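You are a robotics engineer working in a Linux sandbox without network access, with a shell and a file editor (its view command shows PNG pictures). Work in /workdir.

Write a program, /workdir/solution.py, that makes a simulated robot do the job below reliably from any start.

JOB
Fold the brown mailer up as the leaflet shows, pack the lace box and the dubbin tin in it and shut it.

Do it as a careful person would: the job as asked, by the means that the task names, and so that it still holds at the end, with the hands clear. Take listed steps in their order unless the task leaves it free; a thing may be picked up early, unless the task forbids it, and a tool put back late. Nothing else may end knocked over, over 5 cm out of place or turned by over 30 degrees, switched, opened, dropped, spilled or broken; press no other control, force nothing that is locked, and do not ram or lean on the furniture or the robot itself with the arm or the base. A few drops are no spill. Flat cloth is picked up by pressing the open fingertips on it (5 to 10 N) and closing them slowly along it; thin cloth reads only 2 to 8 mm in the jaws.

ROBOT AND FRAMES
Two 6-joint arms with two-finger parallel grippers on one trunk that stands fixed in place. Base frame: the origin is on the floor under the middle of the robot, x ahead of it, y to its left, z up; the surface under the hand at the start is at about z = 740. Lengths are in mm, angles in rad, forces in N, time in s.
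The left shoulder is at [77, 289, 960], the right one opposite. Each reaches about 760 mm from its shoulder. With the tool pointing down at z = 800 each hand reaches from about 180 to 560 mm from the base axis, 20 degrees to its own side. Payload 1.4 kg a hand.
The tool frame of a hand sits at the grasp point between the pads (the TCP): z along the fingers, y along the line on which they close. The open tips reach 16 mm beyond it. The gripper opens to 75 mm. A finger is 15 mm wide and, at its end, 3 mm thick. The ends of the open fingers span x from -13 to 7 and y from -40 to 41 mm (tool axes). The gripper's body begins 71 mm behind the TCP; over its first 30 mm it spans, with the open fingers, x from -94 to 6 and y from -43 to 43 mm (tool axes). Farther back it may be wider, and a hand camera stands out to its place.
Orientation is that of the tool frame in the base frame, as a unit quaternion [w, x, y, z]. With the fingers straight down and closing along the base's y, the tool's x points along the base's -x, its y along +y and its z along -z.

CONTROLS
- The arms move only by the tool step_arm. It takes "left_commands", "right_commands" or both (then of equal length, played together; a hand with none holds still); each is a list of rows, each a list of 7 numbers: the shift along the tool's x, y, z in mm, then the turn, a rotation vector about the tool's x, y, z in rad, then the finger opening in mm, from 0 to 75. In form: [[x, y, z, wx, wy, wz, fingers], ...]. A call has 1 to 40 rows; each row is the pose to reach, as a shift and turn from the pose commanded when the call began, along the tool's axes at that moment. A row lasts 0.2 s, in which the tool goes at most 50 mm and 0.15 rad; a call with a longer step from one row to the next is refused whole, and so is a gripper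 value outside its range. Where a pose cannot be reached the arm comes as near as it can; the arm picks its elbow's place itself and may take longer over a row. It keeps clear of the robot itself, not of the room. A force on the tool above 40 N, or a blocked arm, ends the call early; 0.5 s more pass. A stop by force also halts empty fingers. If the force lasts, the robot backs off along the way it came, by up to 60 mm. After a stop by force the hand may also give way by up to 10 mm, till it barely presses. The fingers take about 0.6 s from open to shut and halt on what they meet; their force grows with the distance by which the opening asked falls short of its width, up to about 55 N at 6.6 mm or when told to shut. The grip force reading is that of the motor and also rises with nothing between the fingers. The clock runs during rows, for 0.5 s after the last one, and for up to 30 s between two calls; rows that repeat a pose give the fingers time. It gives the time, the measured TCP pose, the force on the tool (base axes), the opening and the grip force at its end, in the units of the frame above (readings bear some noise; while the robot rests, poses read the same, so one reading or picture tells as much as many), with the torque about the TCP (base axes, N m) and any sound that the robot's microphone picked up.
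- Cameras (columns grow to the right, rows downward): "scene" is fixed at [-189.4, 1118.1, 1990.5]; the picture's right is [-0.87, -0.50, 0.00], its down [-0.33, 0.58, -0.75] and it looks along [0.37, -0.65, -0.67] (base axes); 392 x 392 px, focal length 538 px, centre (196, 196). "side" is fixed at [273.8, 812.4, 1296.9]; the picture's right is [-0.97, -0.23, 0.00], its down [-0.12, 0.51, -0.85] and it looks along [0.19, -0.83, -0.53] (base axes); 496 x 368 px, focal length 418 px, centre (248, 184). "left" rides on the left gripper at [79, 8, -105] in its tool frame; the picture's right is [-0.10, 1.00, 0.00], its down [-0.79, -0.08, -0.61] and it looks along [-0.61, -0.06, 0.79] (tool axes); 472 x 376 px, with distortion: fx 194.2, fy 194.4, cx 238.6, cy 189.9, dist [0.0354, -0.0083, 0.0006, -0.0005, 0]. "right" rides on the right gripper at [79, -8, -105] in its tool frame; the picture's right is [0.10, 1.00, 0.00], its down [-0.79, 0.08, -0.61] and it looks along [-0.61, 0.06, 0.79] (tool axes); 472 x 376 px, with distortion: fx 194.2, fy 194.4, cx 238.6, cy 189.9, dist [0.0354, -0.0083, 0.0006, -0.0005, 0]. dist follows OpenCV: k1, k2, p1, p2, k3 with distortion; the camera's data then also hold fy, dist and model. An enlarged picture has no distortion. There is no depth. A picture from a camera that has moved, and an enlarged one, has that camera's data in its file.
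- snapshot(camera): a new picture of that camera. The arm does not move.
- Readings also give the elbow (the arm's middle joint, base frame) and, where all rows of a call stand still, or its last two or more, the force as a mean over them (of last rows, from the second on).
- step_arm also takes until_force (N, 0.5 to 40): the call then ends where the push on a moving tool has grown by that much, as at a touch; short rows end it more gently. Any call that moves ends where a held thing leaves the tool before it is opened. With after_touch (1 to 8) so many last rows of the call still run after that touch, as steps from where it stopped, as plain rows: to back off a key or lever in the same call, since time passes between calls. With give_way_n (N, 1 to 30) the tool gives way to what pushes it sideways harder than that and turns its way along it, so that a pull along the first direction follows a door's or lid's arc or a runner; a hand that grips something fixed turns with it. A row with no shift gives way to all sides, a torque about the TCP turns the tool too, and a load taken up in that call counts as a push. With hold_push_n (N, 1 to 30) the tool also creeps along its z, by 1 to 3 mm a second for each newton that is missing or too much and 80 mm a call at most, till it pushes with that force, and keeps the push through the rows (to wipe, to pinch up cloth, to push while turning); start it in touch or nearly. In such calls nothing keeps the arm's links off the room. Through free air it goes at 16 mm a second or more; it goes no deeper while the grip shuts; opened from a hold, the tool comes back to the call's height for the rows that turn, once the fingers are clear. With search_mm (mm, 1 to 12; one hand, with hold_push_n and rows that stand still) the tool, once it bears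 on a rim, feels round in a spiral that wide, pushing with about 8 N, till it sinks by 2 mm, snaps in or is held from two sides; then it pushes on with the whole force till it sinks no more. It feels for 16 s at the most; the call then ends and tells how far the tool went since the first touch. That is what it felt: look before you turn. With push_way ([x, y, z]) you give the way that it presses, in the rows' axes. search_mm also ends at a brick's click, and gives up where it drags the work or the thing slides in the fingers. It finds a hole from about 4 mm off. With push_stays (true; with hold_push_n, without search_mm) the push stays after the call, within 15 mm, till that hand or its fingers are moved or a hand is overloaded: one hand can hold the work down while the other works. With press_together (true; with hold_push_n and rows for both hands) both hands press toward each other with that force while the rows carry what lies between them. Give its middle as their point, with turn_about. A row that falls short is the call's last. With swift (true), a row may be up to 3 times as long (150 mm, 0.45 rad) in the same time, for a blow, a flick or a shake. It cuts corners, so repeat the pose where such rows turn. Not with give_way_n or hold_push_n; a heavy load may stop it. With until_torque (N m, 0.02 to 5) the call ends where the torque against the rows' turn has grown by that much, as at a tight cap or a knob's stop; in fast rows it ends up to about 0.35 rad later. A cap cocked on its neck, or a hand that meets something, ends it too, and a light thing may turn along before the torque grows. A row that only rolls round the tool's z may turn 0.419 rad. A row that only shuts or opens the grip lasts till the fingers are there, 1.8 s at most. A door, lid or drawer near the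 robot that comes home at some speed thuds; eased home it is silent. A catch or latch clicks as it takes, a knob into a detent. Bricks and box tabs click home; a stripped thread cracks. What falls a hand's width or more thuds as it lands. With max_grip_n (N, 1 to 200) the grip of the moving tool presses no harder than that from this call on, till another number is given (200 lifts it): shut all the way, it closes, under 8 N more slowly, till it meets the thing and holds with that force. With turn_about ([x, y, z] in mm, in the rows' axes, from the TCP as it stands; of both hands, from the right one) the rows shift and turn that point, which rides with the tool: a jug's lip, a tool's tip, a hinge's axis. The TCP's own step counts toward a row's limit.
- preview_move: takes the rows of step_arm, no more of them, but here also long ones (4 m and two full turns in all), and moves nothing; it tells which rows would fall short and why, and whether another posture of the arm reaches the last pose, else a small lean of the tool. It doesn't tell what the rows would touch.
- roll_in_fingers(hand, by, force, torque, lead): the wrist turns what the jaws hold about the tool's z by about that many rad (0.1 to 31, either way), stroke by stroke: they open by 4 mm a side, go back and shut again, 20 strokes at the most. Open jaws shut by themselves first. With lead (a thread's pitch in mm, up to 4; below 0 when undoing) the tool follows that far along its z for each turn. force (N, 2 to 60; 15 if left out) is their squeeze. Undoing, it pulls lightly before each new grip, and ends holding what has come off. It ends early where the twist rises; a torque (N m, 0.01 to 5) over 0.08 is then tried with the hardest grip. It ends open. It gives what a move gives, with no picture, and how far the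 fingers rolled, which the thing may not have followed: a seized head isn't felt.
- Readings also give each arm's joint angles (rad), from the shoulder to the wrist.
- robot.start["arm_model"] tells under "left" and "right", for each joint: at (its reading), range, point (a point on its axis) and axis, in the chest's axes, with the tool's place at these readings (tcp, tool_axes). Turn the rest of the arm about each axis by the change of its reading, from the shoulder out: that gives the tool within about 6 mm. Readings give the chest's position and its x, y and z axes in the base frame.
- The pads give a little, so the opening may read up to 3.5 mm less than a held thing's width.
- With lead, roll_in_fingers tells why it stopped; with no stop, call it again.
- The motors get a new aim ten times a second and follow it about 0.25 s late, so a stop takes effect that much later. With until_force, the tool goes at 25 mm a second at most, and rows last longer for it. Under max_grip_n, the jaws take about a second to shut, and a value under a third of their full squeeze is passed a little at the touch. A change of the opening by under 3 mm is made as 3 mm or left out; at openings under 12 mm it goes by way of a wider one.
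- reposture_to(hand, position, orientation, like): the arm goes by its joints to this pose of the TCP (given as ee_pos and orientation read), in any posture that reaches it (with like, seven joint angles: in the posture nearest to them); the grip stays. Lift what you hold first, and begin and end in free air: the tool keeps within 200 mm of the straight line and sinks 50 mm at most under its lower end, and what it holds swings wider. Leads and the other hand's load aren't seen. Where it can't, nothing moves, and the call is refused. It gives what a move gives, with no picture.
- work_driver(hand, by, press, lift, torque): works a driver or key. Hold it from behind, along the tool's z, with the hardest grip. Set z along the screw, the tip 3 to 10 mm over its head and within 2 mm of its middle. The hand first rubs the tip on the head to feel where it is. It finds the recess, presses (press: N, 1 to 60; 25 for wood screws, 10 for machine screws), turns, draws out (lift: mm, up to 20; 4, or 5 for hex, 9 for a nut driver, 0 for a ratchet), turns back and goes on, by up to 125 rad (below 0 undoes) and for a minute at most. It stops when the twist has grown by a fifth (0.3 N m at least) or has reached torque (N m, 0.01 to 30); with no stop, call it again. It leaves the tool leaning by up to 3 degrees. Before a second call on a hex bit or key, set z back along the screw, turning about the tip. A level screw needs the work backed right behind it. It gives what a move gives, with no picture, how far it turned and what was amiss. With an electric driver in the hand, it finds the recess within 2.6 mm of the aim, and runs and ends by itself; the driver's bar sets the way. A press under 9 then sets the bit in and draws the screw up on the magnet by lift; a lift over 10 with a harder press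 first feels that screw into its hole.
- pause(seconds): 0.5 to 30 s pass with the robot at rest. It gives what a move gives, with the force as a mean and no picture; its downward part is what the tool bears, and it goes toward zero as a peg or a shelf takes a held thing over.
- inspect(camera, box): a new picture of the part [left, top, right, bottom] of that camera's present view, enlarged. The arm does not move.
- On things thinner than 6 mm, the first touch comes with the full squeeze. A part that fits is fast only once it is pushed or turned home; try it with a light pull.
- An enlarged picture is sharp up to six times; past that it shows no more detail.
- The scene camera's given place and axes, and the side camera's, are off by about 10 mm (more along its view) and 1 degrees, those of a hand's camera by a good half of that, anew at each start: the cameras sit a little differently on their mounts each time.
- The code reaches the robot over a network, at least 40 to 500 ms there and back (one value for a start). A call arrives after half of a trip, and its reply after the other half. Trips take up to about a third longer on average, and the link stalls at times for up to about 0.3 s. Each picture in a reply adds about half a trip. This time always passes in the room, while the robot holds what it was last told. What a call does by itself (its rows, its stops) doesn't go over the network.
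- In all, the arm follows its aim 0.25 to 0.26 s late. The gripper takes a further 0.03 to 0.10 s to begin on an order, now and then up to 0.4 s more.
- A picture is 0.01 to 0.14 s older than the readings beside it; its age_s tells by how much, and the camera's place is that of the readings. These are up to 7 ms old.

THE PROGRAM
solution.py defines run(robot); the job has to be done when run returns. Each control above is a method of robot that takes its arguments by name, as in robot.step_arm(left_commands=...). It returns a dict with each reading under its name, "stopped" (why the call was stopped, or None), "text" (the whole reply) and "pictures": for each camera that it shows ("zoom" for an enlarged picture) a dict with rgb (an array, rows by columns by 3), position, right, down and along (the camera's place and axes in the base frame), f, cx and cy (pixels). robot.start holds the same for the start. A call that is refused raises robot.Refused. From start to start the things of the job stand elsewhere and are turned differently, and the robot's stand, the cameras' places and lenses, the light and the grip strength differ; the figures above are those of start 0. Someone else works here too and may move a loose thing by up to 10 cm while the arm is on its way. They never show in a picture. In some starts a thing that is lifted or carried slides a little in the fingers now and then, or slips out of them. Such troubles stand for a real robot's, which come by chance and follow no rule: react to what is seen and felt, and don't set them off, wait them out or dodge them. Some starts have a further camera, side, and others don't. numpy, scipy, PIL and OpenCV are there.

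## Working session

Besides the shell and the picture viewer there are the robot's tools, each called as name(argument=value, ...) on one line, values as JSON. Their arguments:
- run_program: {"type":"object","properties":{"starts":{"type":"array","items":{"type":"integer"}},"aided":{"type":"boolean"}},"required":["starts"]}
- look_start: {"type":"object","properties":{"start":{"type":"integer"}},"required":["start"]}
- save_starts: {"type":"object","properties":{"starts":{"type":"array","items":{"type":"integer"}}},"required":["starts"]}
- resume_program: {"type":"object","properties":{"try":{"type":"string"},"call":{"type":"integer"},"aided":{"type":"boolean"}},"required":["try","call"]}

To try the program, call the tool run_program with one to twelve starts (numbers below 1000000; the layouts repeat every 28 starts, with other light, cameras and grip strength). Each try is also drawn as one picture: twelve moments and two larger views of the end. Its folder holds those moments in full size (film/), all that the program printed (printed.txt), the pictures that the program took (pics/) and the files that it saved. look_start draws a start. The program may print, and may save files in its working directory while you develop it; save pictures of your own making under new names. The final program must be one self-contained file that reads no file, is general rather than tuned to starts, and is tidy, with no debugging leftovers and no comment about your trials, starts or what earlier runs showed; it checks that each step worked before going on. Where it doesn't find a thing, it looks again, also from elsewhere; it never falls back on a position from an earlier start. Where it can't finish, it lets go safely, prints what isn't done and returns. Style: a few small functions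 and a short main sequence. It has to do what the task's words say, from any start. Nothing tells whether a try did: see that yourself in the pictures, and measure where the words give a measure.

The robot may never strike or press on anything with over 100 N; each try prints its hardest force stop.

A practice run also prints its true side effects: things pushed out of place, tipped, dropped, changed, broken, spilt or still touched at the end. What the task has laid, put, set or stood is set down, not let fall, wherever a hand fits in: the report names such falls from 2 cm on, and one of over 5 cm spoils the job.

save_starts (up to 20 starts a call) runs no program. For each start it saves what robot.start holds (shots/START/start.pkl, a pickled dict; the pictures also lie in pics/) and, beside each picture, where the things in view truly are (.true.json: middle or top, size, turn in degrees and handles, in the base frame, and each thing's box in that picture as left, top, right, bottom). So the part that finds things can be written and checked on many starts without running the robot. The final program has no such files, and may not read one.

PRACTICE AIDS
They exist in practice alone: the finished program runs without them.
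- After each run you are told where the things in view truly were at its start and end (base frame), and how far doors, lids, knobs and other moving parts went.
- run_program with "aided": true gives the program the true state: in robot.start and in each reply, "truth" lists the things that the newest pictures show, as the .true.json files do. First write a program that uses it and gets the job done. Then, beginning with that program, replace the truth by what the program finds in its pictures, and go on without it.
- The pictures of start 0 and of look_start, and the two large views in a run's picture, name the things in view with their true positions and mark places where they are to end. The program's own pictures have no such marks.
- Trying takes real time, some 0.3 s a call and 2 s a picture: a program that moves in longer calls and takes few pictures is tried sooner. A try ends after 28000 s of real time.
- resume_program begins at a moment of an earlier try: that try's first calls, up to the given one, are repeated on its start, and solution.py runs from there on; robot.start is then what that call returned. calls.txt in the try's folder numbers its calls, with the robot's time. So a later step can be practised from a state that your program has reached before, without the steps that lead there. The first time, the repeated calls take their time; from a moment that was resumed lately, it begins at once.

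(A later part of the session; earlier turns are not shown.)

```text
truly, at the end (base frame, mm): brown mailer middle [362.0, 0.0, 741.0], turned -92.0 degrees; lace box middle [359.0, -25.0, 751.0], turned 88.0 degrees; brown mailer inside top [366.0, 0.0, 743.0], turned -92.0 degrees; dubbin tin middle [365.0, 50.0, 752.0], turned 143.0 degrees; brown mailer left wall top middle [365.0, 95.0, 804.0], turned to 93.2 degrees (shut 90.0, open 0.0); brown mailer right wall top middle [359.0, -95.0, 804.0], turned to 94.2 degrees (shut 90.0, open 0.0); brown mailer left front ear middle [332.0, 96.0, 772.0], turned to 89.5 degrees (shut 90.0, open 0.0); brown mailer left outer wall middle [365.0, 99.0, 773.0], turned to 89.6 degrees (shut 90.0, open 0.0); brown mailer right outer wall middle [359.0, -98.0, 773.0], turned to 89.6 degrees (shut 90.0, open 0.0); brown mailer right front ear middle [326.0, -94.0, 772.0], turned to 89.5 degrees (shut 90.0, open 0.0); brown mailer left lid wing middle [365.0, 87.0, 779.0], turned to 89.3 degrees (shut 90.0, open 0.0); brown mailer left inner wall middle [365.0, 91.0, 773.0], turned to 86.1 degrees (shut 90.0, open 0.0); brown mailer right inner wall middle [359.0, -91.0, 773.0], turned to 85.1 degrees (shut 90.0, open 0.0); brown mailer right lid wing middle [360.0, -86.0, 779.0], turned to 93.2 degrees (shut 90.0, open 0.0); brown mailer right back ear middle [391.0, -96.0, 771.0], turned to 89.5 degrees (shut 90.0, open 0.0); brown mailer left back ear middle [397.0, 94.0, 771.0], turned to 89.5 degrees (shut 90.0, open 0.0)
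truly, parts that move: brown mailer left inner wall turns from 90 (shut) to 0 (open) degrees: 0 at the start, -0.1 to 109.5 on the way, 86.1 at the end; brown mailer left wall top turns from 90 (shut) to 0 (open) degrees: 0 at the start, -0.1 to 98.2 on the way, 93.2 at the end; brown mailer left back ear turns from 90 (shut) to 0 (open) degrees: 0 at the start, -64.1 to 148.9 on the way, 89.5 at the end; brown mailer left outer wall turns from 90 (shut) to 0 (open) degrees: -0 at the start, -0 to 90.4 on the way, 89.6 at the end; brown mailer right outer wall turns from 90 (shut) to 0 (open) degrees: -0 at the start, -0 to 90.4 on the way, 89.6 at the end; brown mailer right wall top turns from 90 (shut) to 0 (open) degrees: 0 at the start, -0.7 to 98.3 on the way, 94.2 at the end; brown mailer right front ear turns from 90 (shut) to 0 (open) degrees: -0 at the start, -65.7 to 153.6 on the way, 89.5 at the end; brown mailer left lid wing turns from 90 (shut) to 0 (open) degrees: 0 at the start, -3.3 to 159.8 on the way, 89.3 at the end
The mailer is folded, packed and shut.

start 103: the program ran to its end; ended at 1086 s after 609 calls; force stops 0; side effects: none; picture: runs/081_start103/film.png
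truly, at the start (base frame, mm): brown mailer middle [376.0, 106.0, 741.0], turned -72.0 degrees; lace box middle [405.0, -188.0, 748.0], turned 175.0 degrees; brown mailer inside top [380.0, 108.0, 743.0], turned -72.0 degrees; dubbin tin middle [395.0, 449.0, 749.0], turned -101.0 degrees; brown mailer right front ear middle [329.0, -36.0, 741.0], turned to -0.0 degrees (shut 90.0, open 0.0); brown mailer front wall middle [290.0, 79.0, 741.0], turned to 0.0 degrees (shut 90.0, open 0.0); brown mailer right outer wall middle [416.0, -17.0, 741.0], turned to -0.0 degrees (shut 90.0, open 0.0); brown mailer right wall top middle [427.0, -51.0, 741.0], turned to 0.0 degrees (shut 90.0, open 0.0); brown mailer right inner wall middle [437.0, -83.0, 741.0], turned to 0.0 degrees (shut 90.0, open 0.0); brown mailer left front ear middle [254.0, 194.0, 741.0], turned to -0.0 degrees (shut 90.0, open 0.0); brown mailer right back ear middle [498.0, 18.0, 741.0], turned to 0.0 degrees (shut 90.0, open 0.0); brown mailer back wall middle [463.0, 134.0, 741.0], turned to -0.0 degrees (shut 90.0, open 0.0); brown mailer left outer wall middle [336.0, 230.0, 741.0], turned to -0.0 degrees (shut 90.0, open 0.0); brown mailer left wall top middle [326.0, 263.0, 741.0], turned to 0.0 degrees (shut 90.0, open 0.0); brown mailer left inner wall middle [315.0, 296.0, 741.0], turned to 0.0 degrees (shut 90.0, open 0.0); brown mailer left back ear middle [424.0, 249.0, 741.0], turned to 0.0 degrees (shut 90.0, open 0.0)
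truly, at the end (base frame, mm): brown mailer middle [382.0, -14.0, 741.0], turned -90.0 degrees; lace box middle [377.0, -43.0, 751.0], turned -91.0 degrees; brown mailer inside top [386.0, -14.0, 743.0], turned -90.0 degrees; dubbin tin middle [384.0, 36.0, 752.0], turned 139.0 degrees; brown mailer right wall top middle [382.0, -110.0, 804.0], turned to 94.3 degrees (shut 90.0, open 0.0); brown mailer left wall top middle [382.0, 81.0, 804.0], turned to 94.4 degrees (shut 90.0, open 0.0); brown mailer left front ear middle [349.0, 81.0, 772.0], turned to 89.5 degrees (shut 90.0, open 0.0); brown mailer right outer wall middle [382.0, -113.0, 773.0], turned to 89.6 degrees (shut 90.0, open 0.0); brown mailer left outer wall middle [382.0, 84.0, 773.0], turned to 89.6 degrees (shut 90.0, open 0.0); brown mailer right front ear middle [349.0, -110.0, 772.0], turned to 89.5 degrees (shut 90.0, open 0.0); brown mailer left lid wing middle [383.0, 73.0, 779.0], turned to 89.1 degrees (shut 90.0, open 0.0); brown mailer right inner wall middle [382.0, -106.0, 773.0], turned to 85.1 degrees (shut 90.0, open 0.0); brown mailer left inner wall middle [382.0, 77.0, 773.0], turned to 84.9 degrees (shut 90.0, open 0.0); brown mailer right lid wing middle [383.0, -100.0, 779.0], turned to 94.1 degrees (shut 90.0, open 0.0); brown mailer left back ear middle [414.0, 81.0, 771.0], turned to 89.5 degrees (shut 90.0, open 0.0); brown mailer lid middle [383.0, -14.0, 802.0], turned to 91.1 degrees (shut 90.0, open 0.0)
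truly, parts that move: brown mailer right front ear turns from 90 (shut) to 0 (open) degrees: -0 at the start, -71.6 to 152.9 on the way, 89.5 at the end; brown mailer front wall turns from 90 (shut) to 0 (open) degrees: 0 at the start, 0 to 159 on the way, 89.2 at the end; brown mailer right outer wall turns from 90 (shut) to 0 (open) degrees: -0 at the start, -0 to 90.4 on the way, 89.6 at the end; brown mailer right wall top turns from 90 (shut) to 0 (open) degrees: 0 at the start, 0 to 98.2 on the way, 94.3 at the end; brown mailer right inner wall turns from 90 (shut) to 0 (open) degrees: 0 at the start, -0.1 to 110.1 on the way, 85.1 at the end; brown mailer left front ear turns from 90 (shut) to 0 (open) degrees: -0 at the start, -71.6 to 151.5 on the way, 89.5 at the end; brown mailer right back ear turns from 90 (shut) to 0 (open) degrees: 0 at the start, -68.5 to 145.8 on the way, 89.5 at the end; brown mailer back wall turns from 90 (shut) to 0 (open) degrees: -0 at the start, -0 to 158.1 on the way, 91.2 at the end
The mailer is folded, packed and shut.

start 104: the program ran to its end; ended at 1247 s after 608 calls; force stops 0; side effects: none; picture: runs/081_start104/film.png
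truly, at the start (base frame, mm): brown mailer middle [396.0, 31.0, 741.0], turned -67.0 degrees; lace box middle [379.0, -369.0, 748.0], turned 46.0 degrees; brown mailer inside top [399.0, 33.0, 743.0], turned -67.0 degrees; dubbin tin middle [540.0, 377.0, 749.0], turned -180.0 degrees; brown mailer left outer wall middle [345.0, 151.0, 741.0], turned to -0.0 degrees (shut 90.0, open 0.0); brown mailer left wall top middle [331.0, 183.0, 741.0], turned to 0.0 degrees (shut 90.0, open 0.0); brown mailer left front ear middle [266.0, 108.0, 741.0], turned to -0.0 degrees (shut 90.0, open 0.0); brown mailer left inner wall middle [318.0, 214.0, 741.0], turned to 0.0 degrees (shut 90.0, open 0.0); brown mailer front wall middle [313.0, -4.0, 741.0], turned to 0.0 degrees (shut 90.0, open 0.0); brown mailer right front ear middle [361.0, -115.0, 741.0], turned to -0.0 degrees (shut 90.0, open 0.0); brown mailer left back ear middle [430.0, 178.0, 741.0], turned to 0.0 degrees (shut 90.0, open 0.0); brown mailer right outer wall middle [447.0, -88.0, 741.0], turned to -0.0 degrees (shut 90.0, open 0.0); brown mailer back wall middle [479.0, 67.0, 741.0], turned to -0.0 degrees (shut 90.0, open 0.0); brown mailer right wall top middle [460.0, -121.0, 741.0], turned to 0.0 degrees (shut 90.0, open 0.0); brown mailer left lid wing middle [518.0, 203.0, 741.0], turned to 0.0 degrees (shut 90.0, open 0.0); brown mailer right inner wall middle [474.0, -152.0, 741.0], turned to 0.0 degrees (shut 90.0, open 0.0)
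truly, at the end (base frame, mm): brown mailer middle [380.0, -10.0, 741.0], turned -89.0 degrees; lace box middle [376.0, -38.0, 751.0], turned 90.0 degrees; brown mailer inside top [384.0, -10.0, 743.0], turned -89.0 degrees; dubbin tin middle [381.0, 39.0, 752.0], turned 149.0 degrees; brown mailer left wall top middle [379.0, 85.0, 804.0], turned to 93.7 degrees (shut 90.0, open 0.0); brown mailer right wall top middle [381.0, -105.0, 804.0], turned to 92.3 degrees (shut 90.0, open 0.0); brown mailer left outer wall middle [379.0, 89.0, 773.0], turned to 89.6 degrees (shut 90.0, open 0.0); brown mailer left front ear middle [346.0, 85.0, 772.0], turned to 89.5 degrees (shut 90.0, open 0.0); brown mailer right outer wall middle [381.0, -108.0, 773.0], turned to 89.6 degrees (shut 90.0, open 0.0); brown mailer right front ear middle [348.0, -105.0, 772.0], turned to 89.5 degrees (shut 90.0, open 0.0); brown mailer left lid wing middle [379.0, 78.0, 779.0], turned to 89.1 degrees (shut 90.0, open 0.0); brown mailer left inner wall middle [379.0, 82.0, 773.0], turned to 85.6 degrees (shut 90.0, open 0.0); brown mailer right inner wall middle [381.0, -101.0, 773.0], turned to 87.1 degrees (shut 90.0, open 0.0); brown mailer right lid wing middle [381.0, -95.0, 779.0], turned to 93.9 degrees (shut 90.0, open 0.0); brown mailer left back ear middle [411.0, 86.0, 771.0], turned to 89.5 degrees (shut 90.0, open 0.0); brown mailer right back ear middle [413.0, -105.0, 771.0], turned to 89.5 degrees (shut 90.0, open 0.0)
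truly, parts that move: brown mailer left outer wall turns from 90 (shut) to 0 (open) degrees: -0 at the start, -0 to 90.4 on the way, 89.6 at the end; brown mailer left wall top turns from 90 (shut) to 0 (open) degrees: 0 at the start, -0.6 to 99.5 on the way, 93.7 at the end; brown mailer left front ear turns from 90 (shut) to 0 (open) degrees: -0 at the start, -70.5 to 149.7 on the way, 89.5 at the end; brown mailer left inner wall turns from 90 (shut) to 0 (open) degrees: 0 at the start, -0.2 to 110.2 on the way, 85.6 at the end; brown mailer front wall turns from 90 (shut) to 0 (open) degrees: 0 at the start, 0 to 158.6 on the way, 89.2 at the end; brown mailer right front ear turns from 90 (shut) to 0 (open) degrees: -0 at the start, -70.5 to 153 on the way, 89.5 at the end; brown mailer left back ear turns from 90 (shut) to 0 (open) degrees: 0 at the start, -62.2 to 149.8 on the way, 89.5 at the end; brown mailer right outer wall turns from 90 (shut) to 0 (open) degrees: -0 at the start, -0 to 90.4 on the way, 89.6 at the end
The mailer is folded, packed and shut.

start 105: the program ran to its end; ended at 1069 s after 623 calls; force stops 0; side effects: none; picture: runs/081_start105/film.png
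truly, at the start (base frame, mm): brown mailer middle [450.0, 192.0, 741.0], turned -120.0 degrees; lace box middle [620.0, -231.0, 748.0], turned 42.0 degrees; brown mailer inside top [453.0, 190.0, 743.0], turned -120.0 degrees; dubbin tin middle [350.0, 535.0, 749.0], turned -81.0 degrees; brown mailer front wall middle [371.0, 237.0, 741.0], turned to 0.0 degrees (shut 90.0, open 0.0); brown mailer right front ear middle [312.0, 131.0, 741.0], turned to -0.0 degrees (shut 90.0, open 0.0); brown mailer left front ear middle [432.0, 342.0, 741.0], turned to -0.0 degrees (shut 90.0, open 0.0); brown mailer right outer wall middle [385.0, 79.0, 741.0], turned to -0.0 degrees (shut 90.0, open 0.0); brown mailer right wall top middle [368.0, 49.0, 741.0], turned to 0.0 degrees (shut 90.0, open 0.0); brown mailer left outer wall middle [514.0, 305.0, 741.0], turned to -0.0 degrees (shut 90.0, open 0.0); brown mailer right inner wall middle [351.0, 19.0, 741.0], turned to 0.0 degrees (shut 90.0, open 0.0); brown mailer left wall top middle [531.0, 335.0, 741.0], turned to 0.0 degrees (shut 90.0, open 0.0); brown mailer back wall middle [528.0, 147.0, 741.0], turned to -0.0 degrees (shut 90.0, open 0.0); brown mailer left inner wall middle [548.0, 365.0, 741.0], turned to 0.0 degrees (shut 90.0, open 0.0); brown mailer right back ear middle [467.0, 43.0, 741.0], turned to 0.0 degrees (shut 90.0, open 0.0); brown mailer left back ear middle [587.0, 253.0, 741.0], turned to 0.0 degrees (shut 90.0, open 0.0)
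truly, at the end (base frame, mm): brown mailer middle [369.0, 6.0, 741.0], turned -90.0 degrees; lace box middle [375.0, -18.0, 751.0], turned 90.0 degrees; brown mailer inside top [373.0, 6.0, 743.0], turned -90.0 degrees; dubbin tin middle [371.0, 56.0, 752.0], turned 158.0 degrees; brown mailer left wall top middle [369.0, 101.0, 804.0], turned to 94.1 degrees (shut 90.0, open 0.0); brown mailer right wall top middle [370.0, -89.0, 804.0], turned to 94.3 degrees (shut 90.0, open 0.0); brown mailer left outer wall middle [369.0, 104.0, 773.0], turned to 89.6 degrees (shut 90.0, open 0.0); brown mailer left front ear middle [336.0, 101.0, 772.0], turned to 89.5 degrees (shut 90.0, open 0.0); brown mailer right outer wall middle [370.0, -93.0, 773.0], turned to 89.6 degrees (shut 90.0, open 0.0); brown mailer right front ear middle [337.0, -89.0, 772.0], turned to 89.5 degrees (shut 90.0, open 0.0); brown mailer left lid wing middle [370.0, 93.0, 779.0], turned to 89.9 degrees (shut 90.0, open 0.0); brown mailer left inner wall middle [369.0, 97.0, 773.0], turned to 85.2 degrees (shut 90.0, open 0.0); brown mailer right inner wall middle [370.0, -86.0, 773.0], turned to 85.0 degrees (shut 90.0, open 0.0); brown mailer right lid wing middle [370.0, -80.0, 779.0], turned to 94.1 degrees (shut 90.0, open 0.0); brown mailer left back ear middle [401.0, 101.0, 771.0], turned to 89.5 degrees (shut 90.0, open 0.0); brown mailer right back ear middle [402.0, -89.0, 771.0], turned to 89.5 degrees (shut 90.0, open 0.0)
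truly, parts that move: brown mailer front wall turns from 90 (shut) to 0 (open) degrees: 0 at the start, 0 to 158.6 on the way, 89.2 at the end; brown mailer right front ear turns from 90 (shut) to 0 (open) degrees: -0 at the start, -70.4 to 151 on the way, 89.5 at the end; brown mailer left front ear turns from 90 (shut) to 0 (open) degrees: -0 at the start, -70.4 to 152.2 on the way, 89.5 at the end; brown mailer right outer wall turns from 90 (shut) to 0 (open) degrees: -0 at the start, -0.2 to 90.5 on the way, 89.6 at the end; brown mailer right wall top turns from 90 (shut) to 0 (open) degrees: 0 at the start, -0.5 to 98.9 on the way, 94.3 at the end; brown mailer left outer wall turns from 90 (shut) to 0 (open) degrees: -0 at the start, -0 to 90.4 on the way, 89.6 at the end; brown mailer right inner wall turns from 90 (shut) to 0 (open) degrees: 0 at the start, -0.1 to 107.7 on the way, 85 at the end; brown mailer left wall top turns from 90 (shut) to 0 (open) degrees: 0 at the start, -0.4 to 98.9 on the way, 94.1 at the end
The mailer is folded, packed and shut.

start 106: the program ran to its end; ended at 1097 s after 613 calls; force stops 0; side effects: none; picture: runs/081_start106/film.png
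truly, at the start (base frame, mm): brown mailer middle [415.0, 87.0, 741.0], turned 64.0 degrees; lace box middle [291.0, -228.0, 748.0], turned -125.0 degrees; brown mailer inside top [411.0, 89.0, 743.0], turned 64.0 degrees; dubbin tin middle [401.0, 434.0, 749.0], turned 137.0 degrees; brown mailer left back ear middle [282.0, 17.0, 741.0], turned to 0.0 degrees (shut 90.0, open 0.0); brown mailer left wall top middle [343.0, -61.0, 741.0], turned to 0.0 degrees (shut 90.0, open 0.0); brown mailer left inner wall middle [328.0, -92.0, 741.0], turned to 0.0 degrees (shut 90.0, open 0.0); brown mailer left outer wall middle [358.0, -30.0, 741.0], turned to -0.0 degrees (shut 90.0, open 0.0); brown mailer left lid wing middle [205.0, 66.0, 741.0], turned to 0.0 degrees (shut 90.0, open 0.0); brown mailer left front ear middle [443.0, -61.0, 741.0], turned to -0.0 degrees (shut 90.0, open 0.0); brown mailer back wall middle [333.0, 127.0, 741.0], turned to -0.0 degrees (shut 90.0, open 0.0); brown mailer lid middle [253.0, 165.0, 741.0], turned to -0.0 degrees (shut 90.0, open 0.0); brown mailer right lid wing middle [301.0, 265.0, 741.0], turned to 0.0 degrees (shut 90.0, open 0.0); brown mailer tuck flap middle [176.0, 202.0, 741.0], turned to -0.0 degrees (shut 90.0, open 0.0); brown mailer right back ear middle [387.0, 235.0, 741.0], turned to 0.0 degrees (shut 90.0, open 0.0); brown mailer front wall middle [496.0, 48.0, 741.0], turned to 0.0 degrees (shut 90.0, open 0.0)
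truly, at the end (base frame, mm): brown mailer middle [389.0, -7.0, 741.0], turned -89.0 degrees; lace box middle [391.0, -32.0, 751.0], turned -90.0 degrees; brown mailer inside top [393.0, -7.0, 743.0], turned -89.0 degrees; dubbin tin middle [389.0, 44.0, 752.0], turned 17.0 degrees; brown mailer left wall top middle [388.0, 88.0, 805.0], turned to 89.7 degrees (shut 90.0, open 0.0); brown mailer right wall top middle [390.0, -102.0, 804.0], turned to 93.7 degrees (shut 90.0, open 0.0); brown mailer left front ear middle [355.0, 88.0, 772.0], turned to 89.5 degrees (shut 90.0, open 0.0); brown mailer left outer wall middle [388.0, 91.0, 773.0], turned to 89.6 degrees (shut 90.0, open 0.0); brown mailer right outer wall middle [390.0, -106.0, 773.0], turned to 89.6 degrees (shut 90.0, open 0.0); brown mailer right front ear middle [357.0, -103.0, 772.0], turned to 89.5 degrees (shut 90.0, open 0.0); brown mailer left lid wing middle [388.0, 80.0, 779.0], turned to 90.5 degrees (shut 90.0, open 0.0); brown mailer left inner wall middle [388.0, 84.0, 774.0], turned to 89.7 degrees (shut 90.0, open 0.0); brown mailer right inner wall middle [390.0, -99.0, 773.0], turned to 85.7 degrees (shut 90.0, open 0.0); brown mailer right lid wing middle [390.0, -93.0, 779.0], turned to 93.3 degrees (shut 90.0, open 0.0); brown mailer right back ear middle [422.0, -102.0, 771.0], turned to 89.5 degrees (shut 90.0, open 0.0); brown mailer left back ear middle [420.0, 88.0, 771.0], turned to 89.5 degrees (shut 90.0, open 0.0)
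truly, parts that move: brown mailer left back ear turns from 90 (shut) to 0 (open) degrees: 0 at the start, -55.4 to 147.9 on the way, 89.5 at the end; brown mailer left wall top turns from 90 (shut) to 0 (open) degrees: 0 at the start, -0.4 to 99.2 on the way, 89.7 at the end; brown mailer left inner wall turns from 90 (shut) to 0 (open) degrees: 0 at the start, -0.6 to 109.8 on the way, 89.7 at the end; brown mailer left outer wall turns from 90 (shut) to 0 (open) degrees: -0 at the start, -0 to 90.4 on the way, 89.6 at the end; brown mailer left lid wing turns from 90 (shut) to 0 (open) degrees: 0 at the start, -4.5 to 159.8 on the way, 90.5 at the end; brown mailer left front ear turns from 90 (shut) to 0 (open) degrees: -0 at the start, -70.7 to 150.8 on the way, 89.5 at the end; brown mailer back wall turns from 90 (shut) to 0 (open) degrees: -0 at the start, -0 to 154 on the way, 91.2 at the end; brown mailer lid turns from 90 (shut) to 0 (open) degrees: -0 at the start, -58.1 to 91.1 on the way, 91.1 at the end
The mailer is folded, packed and shut.

start 107: the program ran to its end; ended at 1021 s after 605 calls; force stops 0; side effects: none; picture: runs/081_start107/film.png
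truly, at the start (base frame, mm): brown mailer middle [452.0, 126.0, 741.0], turned -122.0 degrees; lace box middle [492.0, -250.0, 748.0], turned 163.0 degrees; brown mailer inside top [456.0, 124.0, 743.0], turned -122.0 degrees; dubbin tin middle [461.0, 512.0, 749.0], turned -73.0 degrees; brown mailer right inner wall middle [348.0, -44.0, 741.0], turned to 0.0 degrees (shut 90.0, open 0.0); brown mailer front wall middle [375.0, 173.0, 741.0], turned to 0.0 degrees (shut 90.0, open 0.0); brown mailer right wall top middle [366.0, -15.0, 741.0], turned to 0.0 degrees (shut 90.0, open 0.0); brown mailer right outer wall middle [384.0, 15.0, 741.0], turned to -0.0 degrees (shut 90.0, open 0.0); brown mailer left front ear middle [440.0, 276.0, 741.0], turned to -0.0 degrees (shut 90.0, open 0.0); brown mailer right back ear middle [465.0, -24.0, 741.0], turned to 0.0 degrees (shut 90.0, open 0.0); brown mailer right front ear middle [313.0, 69.0, 741.0], turned to -0.0 degrees (shut 90.0, open 0.0); brown mailer left outer wall middle [520.0, 237.0, 741.0], turned to -0.0 degrees (shut 90.0, open 0.0); brown mailer left wall top middle [538.0, 266.0, 741.0], turned to 0.0 degrees (shut 90.0, open 0.0); brown mailer right lid wing middle [548.0, -62.0, 741.0], turned to 0.0 degrees (shut 90.0, open 0.0); brown mailer left inner wall middle [556.0, 296.0, 741.0], turned to 0.0 degrees (shut 90.0, open 0.0); brown mailer back wall middle [529.0, 79.0, 741.0], turned to -0.0 degrees (shut 90.0, open 0.0)
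truly, at the end (base frame, mm): brown mailer middle [383.0, 3.0, 741.0], turned -90.0 degrees; lace box middle [387.0, -22.0, 751.0], turned -90.0 degrees; brown mailer inside top [387.0, 3.0, 743.0], turned -90.0 degrees; dubbin tin middle [385.0, 52.0, 752.0], turned -133.0 degrees; brown mailer left wall top middle [382.0, 99.0, 804.0], turned to 94.2 degrees (shut 90.0, open 0.0); brown mailer right wall top middle [383.0, -92.0, 804.0], turned to 93.7 degrees (shut 90.0, open 0.0); brown mailer left outer wall middle [382.0, 102.0, 773.0], turned to 89.6 degrees (shut 90.0, open 0.0); brown mailer left front ear middle [349.0, 98.0, 772.0], turned to 89.5 degrees (shut 90.0, open 0.0); brown mailer right outer wall middle [383.0, -95.0, 773.0], turned to 89.6 degrees (shut 90.0, open 0.0); brown mailer right front ear middle [350.0, -92.0, 772.0], turned to 89.5 degrees (shut 90.0, open 0.0); brown mailer left lid wing middle [383.0, 90.0, 779.0], turned to 90.0 degrees (shut 90.0, open 0.0); brown mailer left inner wall middle [382.0, 95.0, 773.0], turned to 85.1 degrees (shut 90.0, open 0.0); brown mailer right inner wall middle [383.0, -88.0, 773.0], turned to 85.6 degrees (shut 90.0, open 0.0); brown mailer right lid wing middle [384.0, -83.0, 779.0], turned to 92.6 degrees (shut 90.0, open 0.0); brown mailer left back ear middle [414.0, 99.0, 771.0], turned to 89.5 degrees (shut 90.0, open 0.0); brown mailer right back ear middle [416.0, -92.0, 771.0], turned to 89.5 degrees (shut 90.0, open 0.0)
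truly, parts that move: brown mailer right inner wall turns from 90 (shut) to 0 (open) degrees: 0 at the start, -0.2 to 110.9 on the way, 85.6 at the end; brown mailer front wall turns from 90 (shut) to 0 (open) degrees: 0 at the start, 0 to 159 on the way, 89.2 at the end; brown mailer right wall top turns from 90 (shut) to 0 (open) degrees: 0 at the start, -0.5 to 99.3 on the way, 93.7 at the end; brown mailer right outer wall turns from 90 (shut) to 0 (open) degrees: -0 at the start, -0 to 90.4 on the way, 89.6 at the end; brown mailer left front ear turns from 90 (shut) to 0 (open) degrees: -0 at the start, -71.7 to 150.8 on the way, 89.5 at the end; brown mailer right back ear turns from 90 (shut) to 0 (open) degrees: 0 at the start, -63.9 to 146.4 on the way, 89.5 at the end; brown mailer right front ear turns from 90 (shut) to 0 (open) degrees: -0 at the start, -71.7 to 151.5 on the way, 89.5 at the end; brown mailer left outer wall turns from 90 (shut) to 0 (open) degrees: -0 at the start, -0 to 90.4 on the way, 89.6 at the end
The mailer is folded, packed and shut.

start 108: the program ran to its end; ended at 961 s after 547 calls; force stops 3, the hardest at 40 N; side effects: none; picture: runs/081_start108/film.png
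truly, at the start (base frame, mm): brown mailer middle [463.0, 93.0, 741.0], turned -37.0 degrees; lace box middle [663.0, -252.0, 748.0], turned -107.0 degrees; brown mailer inside top [466.0, 96.0, 743.0], turned -37.0 degrees; dubbin tin middle [417.0, 391.0, 749.0], turned 25.0 degrees; brown mailer left wall top middle [331.0, 192.0, 741.0], turned to 0.0 degrees (shut 90.0, open 0.0); brown mailer left inner wall middle [303.0, 212.0, 741.0], turned to 0.0 degrees (shut 90.0, open 0.0); brown mailer left outer wall middle [359.0, 171.0, 741.0], turned to -0.0 degrees (shut 90.0, open 0.0); brown mailer left back ear middle [419.0, 237.0, 741.0], turned to 0.0 degrees (shut 90.0, open 0.0); brown mailer left front ear middle [313.0, 94.0, 741.0], turned to -0.0 degrees (shut 90.0, open 0.0); brown mailer left lid wing middle [482.0, 304.0, 741.0], turned to 0.0 degrees (shut 90.0, open 0.0); brown mailer back wall middle [517.0, 166.0, 741.0], turned to -0.0 degrees (shut 90.0, open 0.0); brown mailer front wall middle [409.0, 21.0, 741.0], turned to 0.0 degrees (shut 90.0, open 0.0); brown mailer lid middle [570.0, 237.0, 741.0], turned to -0.0 degrees (shut 90.0, open 0.0); brown mailer right back ear middle [614.0, 93.0, 741.0], turned to 0.0 degrees (shut 90.0, open 0.0); brown mailer right outer wall middle [568.0, 16.0, 741.0], turned to -0.0 degrees (shut 90.0, open 0.0); brown mailer tuck flap middle [621.0, 306.0, 741.0], turned to -0.0 degrees (shut 90.0, open 0.0)
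truly, at the end (base frame, mm): brown mailer middle [375.0, -15.0, 741.0], turned -91.0 degrees; lace box middle [347.0, -462.0, 748.0], turned -2.0 degrees; brown mailer inside top [379.0, -15.0, 743.0], turned -91.0 degrees; dubbin tin middle [392.0, 441.0, 749.0], turned -6.0 degrees; brown mailer left inner wall middle [379.0, 147.0, 820.0], turned to 0.2 degrees (shut 90.0, open 0.0); brown mailer left wall top middle [378.0, 125.0, 793.0], turned to 1.3 degrees (shut 90.0, open 0.0); brown mailer right wall top middle [373.0, -110.0, 804.0], turned to 91.4 degrees (shut 90.0, open 0.0); brown mailer right lid wing middle [460.0, -127.0, 855.0], turned to 1.3 degrees (shut 90.0, open 0.0); brown mailer left lid wing middle [464.0, 93.0, 855.0], turned to 1.4 degrees (shut 90.0, open 0.0); brown mailer right front ear middle [341.0, -110.0, 772.0], turned to 89.5 degrees (shut 90.0, open 0.0); brown mailer right outer wall middle [373.0, -114.0, 773.0], turned to 89.6 degrees (shut 90.0, open 0.0); brown mailer left outer wall middle [378.0, 103.0, 766.0], turned to 50.3 degrees (shut 90.0, open 0.0); brown mailer right inner wall middle [373.0, -107.0, 773.0], turned to 87.9 degrees (shut 90.0, open 0.0); brown mailer left front ear middle [344.0, 82.0, 772.0], turned to 86.5 degrees (shut 90.0, open 0.0); brown mailer right back ear middle [406.0, -111.0, 771.0], turned to 89.5 degrees (shut 90.0, open 0.0); brown mailer left back ear middle [410.0, 80.0, 771.0], turned to 87.1 degrees (shut 90.0, open 0.0)
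truly, parts that move: brown mailer left wall top turns from 90 (shut) to 0 (open) degrees: 0 at the start, -9.8 to 13.8 on the way, 1.3 at the end; brown mailer left inner wall turns from 90 (shut) to 0 (open) degrees: 0 at the start, -25.5 to 29.7 on the way, 0.2 at the end; brown mailer left outer wall turns from 90 (shut) to 0 (open) degrees: -0 at the start, -0 to 90.8 on the way, 50.3 at the end; brown mailer left back ear turns from 90 (shut) to 0 (open) degrees: 0 at the start, -69.4 to 145.3 on the way, 87.1 at the end; brown mailer left front ear turns from 90 (shut) to 0 (open) degrees: -0 at the start, -25.5 to 150.8 on the way, 86.5 at the end; brown mailer left lid wing turns from 90 (shut) to 0 (open) degrees: 0 at the start, 0 to 5.2 on the way, 1.4 at the end; brown mailer back wall turns from 90 (shut) to 0 (open) degrees: -0 at the start, -0 to 158.3 on the way, 90.4 at the end; brown mailer front wall turns from 90 (shut) to 0 (open) degrees: 0 at the start, 0 to 145.6 on the way, 89.6 at the end
Stopped: the left wall does not lock. Not done: rolling and locking the side walls, folding the lid's wings and tuck, packing the lace box, packing the dubbin tin, shutting the lid.

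start 109: the program ran to its end; ended at 1247 s after 605 calls; force stops 0; side effects: none; picture: runs/081_start109/film.png
truly, at the start (base frame, mm): brown mailer middle [339.0, 119.0, 741.0], turned -92.0 degrees; lace box middle [377.0, -214.0, 748.0], turned 41.0 degrees; brown mailer inside top [343.0, 119.0, 743.0], turned -92.0 degrees; dubbin tin middle [567.0, 534.0, 749.0], turned 24.0 degrees; brown mailer right front ear middle [246.0, 1.0, 741.0], turned to -0.0 degrees (shut 90.0, open 0.0); brown mailer right outer wall middle [334.0, -11.0, 741.0], turned to -0.0 degrees (shut 90.0, open 0.0); brown mailer right wall top middle [333.0, -46.0, 741.0], turned to 0.0 degrees (shut 90.0, open 0.0); brown mailer right inner wall middle [332.0, -80.0, 741.0], turned to 0.0 degrees (shut 90.0, open 0.0); brown mailer front wall middle [249.0, 122.0, 741.0], turned to 0.0 degrees (shut 90.0, open 0.0); brown mailer right back ear middle [424.0, -5.0, 741.0], turned to 0.0 degrees (shut 90.0, open 0.0); brown mailer back wall middle [430.0, 116.0, 741.0], turned to -0.0 degrees (shut 90.0, open 0.0); brown mailer right lid wing middle [515.0, 3.0, 741.0], turned to 0.0 degrees (shut 90.0, open 0.0); brown mailer left front ear middle [254.0, 243.0, 741.0], turned to -0.0 degrees (shut 90.0, open 0.0); brown mailer left outer wall middle [343.0, 249.0, 741.0], turned to -0.0 degrees (shut 90.0, open 0.0); brown mailer lid middle [518.0, 113.0, 741.0], turned to -0.0 degrees (shut 90.0, open 0.0); brown mailer left back ear middle [432.0, 237.0, 741.0], turned to 0.0 degrees (shut 90.0, open 0.0)
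truly, at the end (base frame, mm): brown mailer middle [383.0, -3.0, 741.0], turned -90.0 degrees; lace box middle [387.0, -27.0, 751.0], turned 90.0 degrees; brown mailer inside top [387.0, -3.0, 743.0], turned -90.0 degrees; dubbin tin middle [384.0, 47.0, 752.0], turned -97.0 degrees; brown mailer left wall top middle [383.0, 92.0, 804.0], turned to 93.8 degrees (shut 90.0, open 0.0); brown mailer right wall top middle [384.0, -98.0, 804.0], turned to 94.3 degrees (shut 90.0, open 0.0); brown mailer left outer wall middle [383.0, 95.0, 773.0], turned to 89.6 degrees (shut 90.0, open 0.0); brown mailer left front ear middle [350.0, 92.0, 772.0], turned to 89.5 degrees (shut 90.0, open 0.0); brown mailer right outer wall middle [384.0, -102.0, 773.0], turned to 89.6 degrees (shut 90.0, open 0.0); brown mailer right front ear middle [351.0, -98.0, 772.0], turned to 89.5 degrees (shut 90.0, open 0.0); brown mailer left lid wing middle [383.0, 83.0, 779.0], turned to 91.5 degrees (shut 90.0, open 0.0); brown mailer left inner wall middle [383.0, 88.0, 773.0], turned to 85.5 degrees (shut 90.0, open 0.0); brown mailer right lid wing middle [384.0, -89.0, 779.0], turned to 92.5 degrees (shut 90.0, open 0.0); brown mailer right inner wall middle [384.0, -94.0, 773.0], turned to 85.1 degrees (shut 90.0, open 0.0); brown mailer left back ear middle [415.0, 92.0, 771.0], turned to 89.5 degrees (shut 90.0, open 0.0); brown mailer right back ear middle [416.0, -98.0, 771.0], turned to 89.5 degrees (shut 90.0, open 0.0)
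truly, parts that move: brown mailer right front ear turns from 90 (shut) to 0 (open) degrees: -0 at the start, -72.3 to 151.7 on the way, 89.5 at the end; brown mailer right outer wall turns from 90 (shut) to 0 (open) degrees: -0 at the start, -0 to 90.4 on the way, 89.6 at the end; brown mailer right wall top turns from 90 (shut) to 0 (open) degrees: 0 at the start, -0.4 to 98.1 on the way, 94.3 at the end; brown mailer right inner wall turns from 90 (shut) to 0 (open) degrees: 0 at the start, 0 to 106.3 on the way, 85.1 at the end; brown mailer front wall turns from 90 (shut) to 0 (open) degrees: 0 at the start, 0 to 159.2 on the way, 89.2 at the end; brown mailer right back ear turns from 90 (shut) to 0 (open) degrees: 0 at the start, -59 to 146.7 on the way, 89.5 at the end; brown mailer back wall turns from 90 (shut) to 0 (open) degrees: -0 at the start, -0 to 155.1 on the way, 91.2 at the end; brown mailer right lid wing turns from 90 (shut) to 0 (open) degrees: 0 at the start, -0.3 to 159.6 on the way, 92.5 at the end
The mailer is folded, packed and shut.

start 110: the program ran to its end; ended at 1177 s after 675 calls; force stops 0; side effects: none; picture: runs/081_start110/film.png
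truly, at the start (base frame, mm): brown mailer middle [381.0, 173.0, 741.0], turned -103.0 degrees; lace box middle [343.0, -178.0, 748.0], turned -90.0 degrees; brown mailer inside top [385.0, 172.0, 743.0], turned -103.0 degrees; dubbin tin middle [571.0, 560.0, 749.0], turned 59.0 degrees; brown mailer right inner wall middle [335.0, -21.0, 741.0], turned to 0.0 degrees (shut 90.0, open 0.0); brown mailer right wall top middle [343.0, 12.0, 741.0], turned to 0.0 degrees (shut 90.0, open 0.0); brown mailer right front ear middle [266.0, 75.0, 741.0], turned to -0.0 degrees (shut 90.0, open 0.0); brown mailer right outer wall middle [351.0, 46.0, 741.0], turned to -0.0 degrees (shut 90.0, open 0.0); brown mailer right back ear middle [440.0, 34.0, 741.0], turned to 0.0 degrees (shut 90.0, open 0.0); brown mailer front wall middle [293.0, 193.0, 741.0], turned to 0.0 degrees (shut 90.0, open 0.0); brown mailer back wall middle [469.0, 152.0, 741.0], turned to -0.0 degrees (shut 90.0, open 0.0); brown mailer right lid wing middle [531.0, 24.0, 741.0], turned to 0.0 degrees (shut 90.0, open 0.0); brown mailer lid middle [556.0, 131.0, 741.0], turned to -0.0 degrees (shut 90.0, open 0.0); brown mailer left front ear middle [322.0, 311.0, 741.0], turned to -0.0 degrees (shut 90.0, open 0.0); brown mailer left inner wall middle [427.0, 366.0, 741.0], turned to 0.0 degrees (shut 90.0, open 0.0); brown mailer left outer wall middle [411.0, 299.0, 741.0], turned to -0.0 degrees (shut 90.0, open 0.0)
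truly, at the end (base frame, mm): brown mailer middle [376.0, 4.0, 741.0], turned -89.0 degrees; lace box middle [378.0, -20.0, 751.0], turned -90.0 degrees; brown mailer inside top [380.0, 4.0, 743.0], turned -89.0 degrees; brown mailer left wall top middle [374.0, 99.0, 804.0], turned to 94.1 degrees (shut 90.0, open 0.0); brown mailer right wall top middle [377.0, -91.0, 804.0], turned to 94.3 degrees (shut 90.0, open 0.0); brown mailer left outer wall middle [374.0, 102.0, 773.0], turned to 89.6 degrees (shut 90.0, open 0.0); brown mailer left front ear middle [341.0, 98.0, 772.0], turned to 89.5 degrees (shut 90.0, open 0.0); brown mailer right outer wall middle [377.0, -95.0, 773.0], turned to 89.6 degrees (shut 90.0, open 0.0); brown mailer right front ear middle [344.0, -92.0, 772.0], turned to 89.5 degrees (shut 90.0, open 0.0); brown mailer left inner wall middle [374.0, 95.0, 773.0], turned to 85.2 degrees (shut 90.0, open 0.0); brown mailer left lid wing middle [375.0, 90.0, 779.0], turned to 93.3 degrees (shut 90.0, open 0.0); brown mailer right lid wing middle [378.0, -82.0, 779.0], turned to 92.5 degrees (shut 90.0, open 0.0); brown mailer right inner wall middle [377.0, -87.0, 773.0], turned to 85.0 degrees (shut 90.0, open 0.0); brown mailer left back ear middle [406.0, 100.0, 771.0], turned to 89.5 degrees (shut 90.0, open 0.0); brown mailer right back ear middle [409.0, -91.0, 771.0], turned to 89.5 degrees (shut 90.0, open 0.0); brown mailer lid middle [376.0, 4.0, 802.0], turned to 91.1 degrees (shut 90.0, open 0.0)
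truly, parts that move: brown mailer right inner wall turns from 90 (shut) to 0 (open) degrees: 0 at the start, 0 to 109 on the way, 85 at the end; brown mailer right wall top turns from 90 (shut) to 0 (open) degrees: 0 at the start, -0.8 to 98.9 on the way, 94.3 at the end; brown mailer right front ear turns from 90 (shut) to 0 (open) degrees: -0 at the start, -69.3 to 152.2 on the way, 89.5 at the end; brown mailer right outer wall turns from 90 (shut) to 0 (open) degrees: -0 at the start, -0 to 90.4 on the way, 89.6 at the end; brown mailer right back ear turns from 90 (shut) to 0 (open) degrees: 0 at the start, -66.7 to 146.1 on the way, 89.5 at the end; brown mailer front wall turns from 90 (shut) to 0 (open) degrees: 0 at the start, 0 to 158.3 on the way, 89.2 at the end; brown mailer back wall turns from 90 (shut) to 0 (open) degrees: -0 at the start, -0 to 157.5 on the way, 91.2 at the end; brown mailer right lid wing turns from 90 (shut) to 0 (open) degrees: 0 at the start, -0.7 to 159.8 on the way, 92.5 at the end
The mailer is folded, packed and shut.

start 111: the program ran to its end; ended at 1216 s after 638 calls; force stops 1, the hardest at 40 N; side effects: none; picture: runs/081_start111/film.png
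truly, at the start (base frame, mm): brown mailer middle [283.0, 152.0, 741.0], turned -101.0 degrees; lace box middle [264.0, -181.0, 748.0], turned -121.0 degrees; brown mailer inside top [287.0, 151.0, 743.0], turned -101.0 degrees; dubbin tin middle [347.0, 457.0, 749.0], turned 129.0 degrees; brown mailer right outer wall middle [259.0, 24.0, 741.0], turned to -0.0 degrees (shut 90.0, open 0.0); brown mailer right wall top middle [252.0, -10.0, 741.0], turned to 0.0 degrees (shut 90.0, open 0.0); brown mailer right inner wall middle [245.0, -44.0, 741.0], turned to 0.0 degrees (shut 90.0, open 0.0); brown mailer right back ear middle [348.0, 16.0, 741.0], turned to 0.0 degrees (shut 90.0, open 0.0); brown mailer right front ear middle [173.0, 50.0, 741.0], turned to -0.0 degrees (shut 90.0, open 0.0); brown mailer right lid wing middle [439.0, 9.0, 741.0], turned to 0.0 degrees (shut 90.0, open 0.0); brown mailer back wall middle [372.0, 135.0, 741.0], turned to -0.0 degrees (shut 90.0, open 0.0); brown mailer front wall middle [195.0, 169.0, 741.0], turned to 0.0 degrees (shut 90.0, open 0.0); brown mailer left outer wall middle [308.0, 280.0, 741.0], turned to -0.0 degrees (shut 90.0, open 0.0); brown mailer left wall top middle [315.0, 314.0, 741.0], turned to 0.0 degrees (shut 90.0, open 0.0); brown mailer left front ear middle [219.0, 288.0, 741.0], turned to -0.0 degrees (shut 90.0, open 0.0); brown mailer left inner wall middle [321.0, 347.0, 741.0], turned to 0.0 degrees (shut 90.0, open 0.0)
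truly, at the end (base frame, mm): brown mailer middle [396.0, 0.0, 742.0], turned -87.0 degrees; lace box middle [394.0, -30.0, 752.0], turned -90.0 degrees; brown mailer inside top [399.0, 0.0, 743.0], turned -87.0 degrees; dubbin tin middle [396.0, 44.0, 752.0], turned 10.0 degrees; brown mailer left wall top middle [391.0, 95.0, 804.0], turned to 95.0 degrees (shut 90.0, open 0.0); brown mailer right wall top middle [400.0, -95.0, 804.0], turned to 91.6 degrees (shut 90.0, open 0.0); brown mailer left front ear middle [358.0, 94.0, 772.0], turned to 89.5 degrees (shut 90.0, open 0.0); brown mailer left outer wall middle [391.0, 99.0, 773.0], turned to 89.6 degrees (shut 90.0, open 0.0); brown mailer right outer wall middle [400.0, -98.0, 773.0], turned to 89.6 degrees (shut 90.0, open 0.0); brown mailer right front ear middle [367.0, -96.0, 772.0], turned to 89.5 degrees (shut 90.0, open 0.0); brown mailer left inner wall middle [391.0, 92.0, 773.0], turned to 85.4 degrees (shut 90.0, open 0.0); brown mailer left lid wing middle [392.0, 86.0, 779.0], turned to 93.5 degrees (shut 90.0, open 0.0); brown mailer right inner wall middle [400.0, -91.0, 773.0], turned to 87.8 degrees (shut 90.0, open 0.0); brown mailer right lid wing middle [400.0, -86.0, 779.0], turned to 92.5 degrees (shut 90.0, open 0.0); brown mailer left back ear middle [423.0, 97.0, 771.0], turned to 89.5 degrees (shut 90.0, open 0.0); brown mailer right back ear middle [432.0, -93.0, 771.0], turned to 89.5 degrees (shut 90.0, open 0.0)
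truly, parts that move: brown mailer right outer wall turns from 90 (shut) to 0 (open) degrees: -0 at the start, -0 to 90.6 on the way, 89.6 at the end; brown mailer right wall top turns from 90 (shut) to 0 (open) degrees: 0 at the start, -0.8 to 98.4 on the way, 91.6 at the end; brown mailer right inner wall turns from 90 (shut) to 0 (open) degrees: 0 at the start, -0.3 to 109.8 on the way, 87.8 at the end; brown mailer right back ear turns from 90 (shut) to 0 (open) degrees: 0 at the start, -37 to 147.9 on the way, 89.5 at the end; brown mailer right front ear turns from 90 (shut) to 0 (open) degrees: -0 at the start, -65.2 to 153 on the way, 89.5 at the end; brown mailer right lid wing turns from 90 (shut) to 0 (open) degrees: 0 at the start, 0 to 159.5 on the way, 92.5 at the end; brown mailer back wall turns from 90 (shut) to 0 (open) degrees: -0 at the start, -0 to 149.2 on the way, 91.2 at the end; brown mailer front wall turns from 90 (shut) to 0 (open) degrees: 0 at the start, 0 to 157 on the way, 89.2 at the end
The mailer is folded, packed and shut.
```

```bash
cd /workdir
ls runs/081_start100; head -c 1500 runs/081_start100/calls.txt; echo; wc -l runs/081_start100/calls.txt; grep -n -i 'stop' runs/081_start10[018]/calls.txt | cut -c1-250
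```

```text
calls.txt
film
film.png
pics
printed.txt
solution.py
1 2.3 s step_arm
2 2.5 s snapshot
3 2.9 s snapshot
4 5.4 s step_arm
5 8.6 s step_arm
6 8.8 s snapshot
7 11.6 s step_arm
8 11.8 s snapshot
9 17.2 s step_arm
10 17.4 s snapshot
11 20.6 s step_arm
12 20.8 s snapshot
13 24.4 s step_arm
14 24.7 s snapshot
15 28.1 s step_arm
16 28.3 s snapshot
17 32.1 s step_arm
18 32.4 s snapshot
19 36.5 s step_arm
20 36.7 s snapshot
21 41.1 s step_arm
22 43.7 s step_arm
23 44.0 s snapshot
24 46.6 s step_arm
25 46.8 s snapshot
26 52.2 s step_arm
27 52.5 s snapshot
28 55.9 s step_arm
29 56.2 s snapshot
30 60.0 s step_arm
31 60.2 s snapshot
32 64.0 s step_arm
33 64.2 s snapshot
34 68.1 s step_arm
35 68.3 s snapshot
36 75.0 s step_arm
37 75.2 s snapshot
38 79.0 s step_arm
39 83.7 s step_arm
40 84.0 s snapshot
41 87.0 s step_arm
42 87.3 s snapshot
43 90.6 s step_arm
44 96.6 s step_arm
45 98.7 s step_arm
46 98.9 s snapshot
47 103.0 s step_arm
48 103.3 s snapshot
49 105.3 s step_arm
50 107.0 s step_arm
51 111.9 s step_arm
52 113.1 s step_arm
53 117.2 s step_arm
54 118.8 s step_arm
55 120.5 s step_arm
56 122.1 s step_arm
57 124.1 s step_arm
58 124.3 s snapshot
59 125.6 s step_arm
60 125.8 s snapshot
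61 128.2 s step_arm
62 128.5 s snapshot
63 128.8 s snapshot
64 131.9 s step_arm
65 139.5 s step_arm
66 141.4 s step_arm
67 141.7 s snapshot
68 142.0 s snapshot
69 145.2 s step_arm
70 150.2 s step_arm
71 152.9 s step_arm
72 153.2 s snapshot
73 153.6 s snapshot
74 156.5 s step_arm
75 157.5 s step_arm
76 161.7 s step_arm
77 163.8 s step_arm
78 164.1 s snapshot
7
548 runs/081_start100/calls.txt
```

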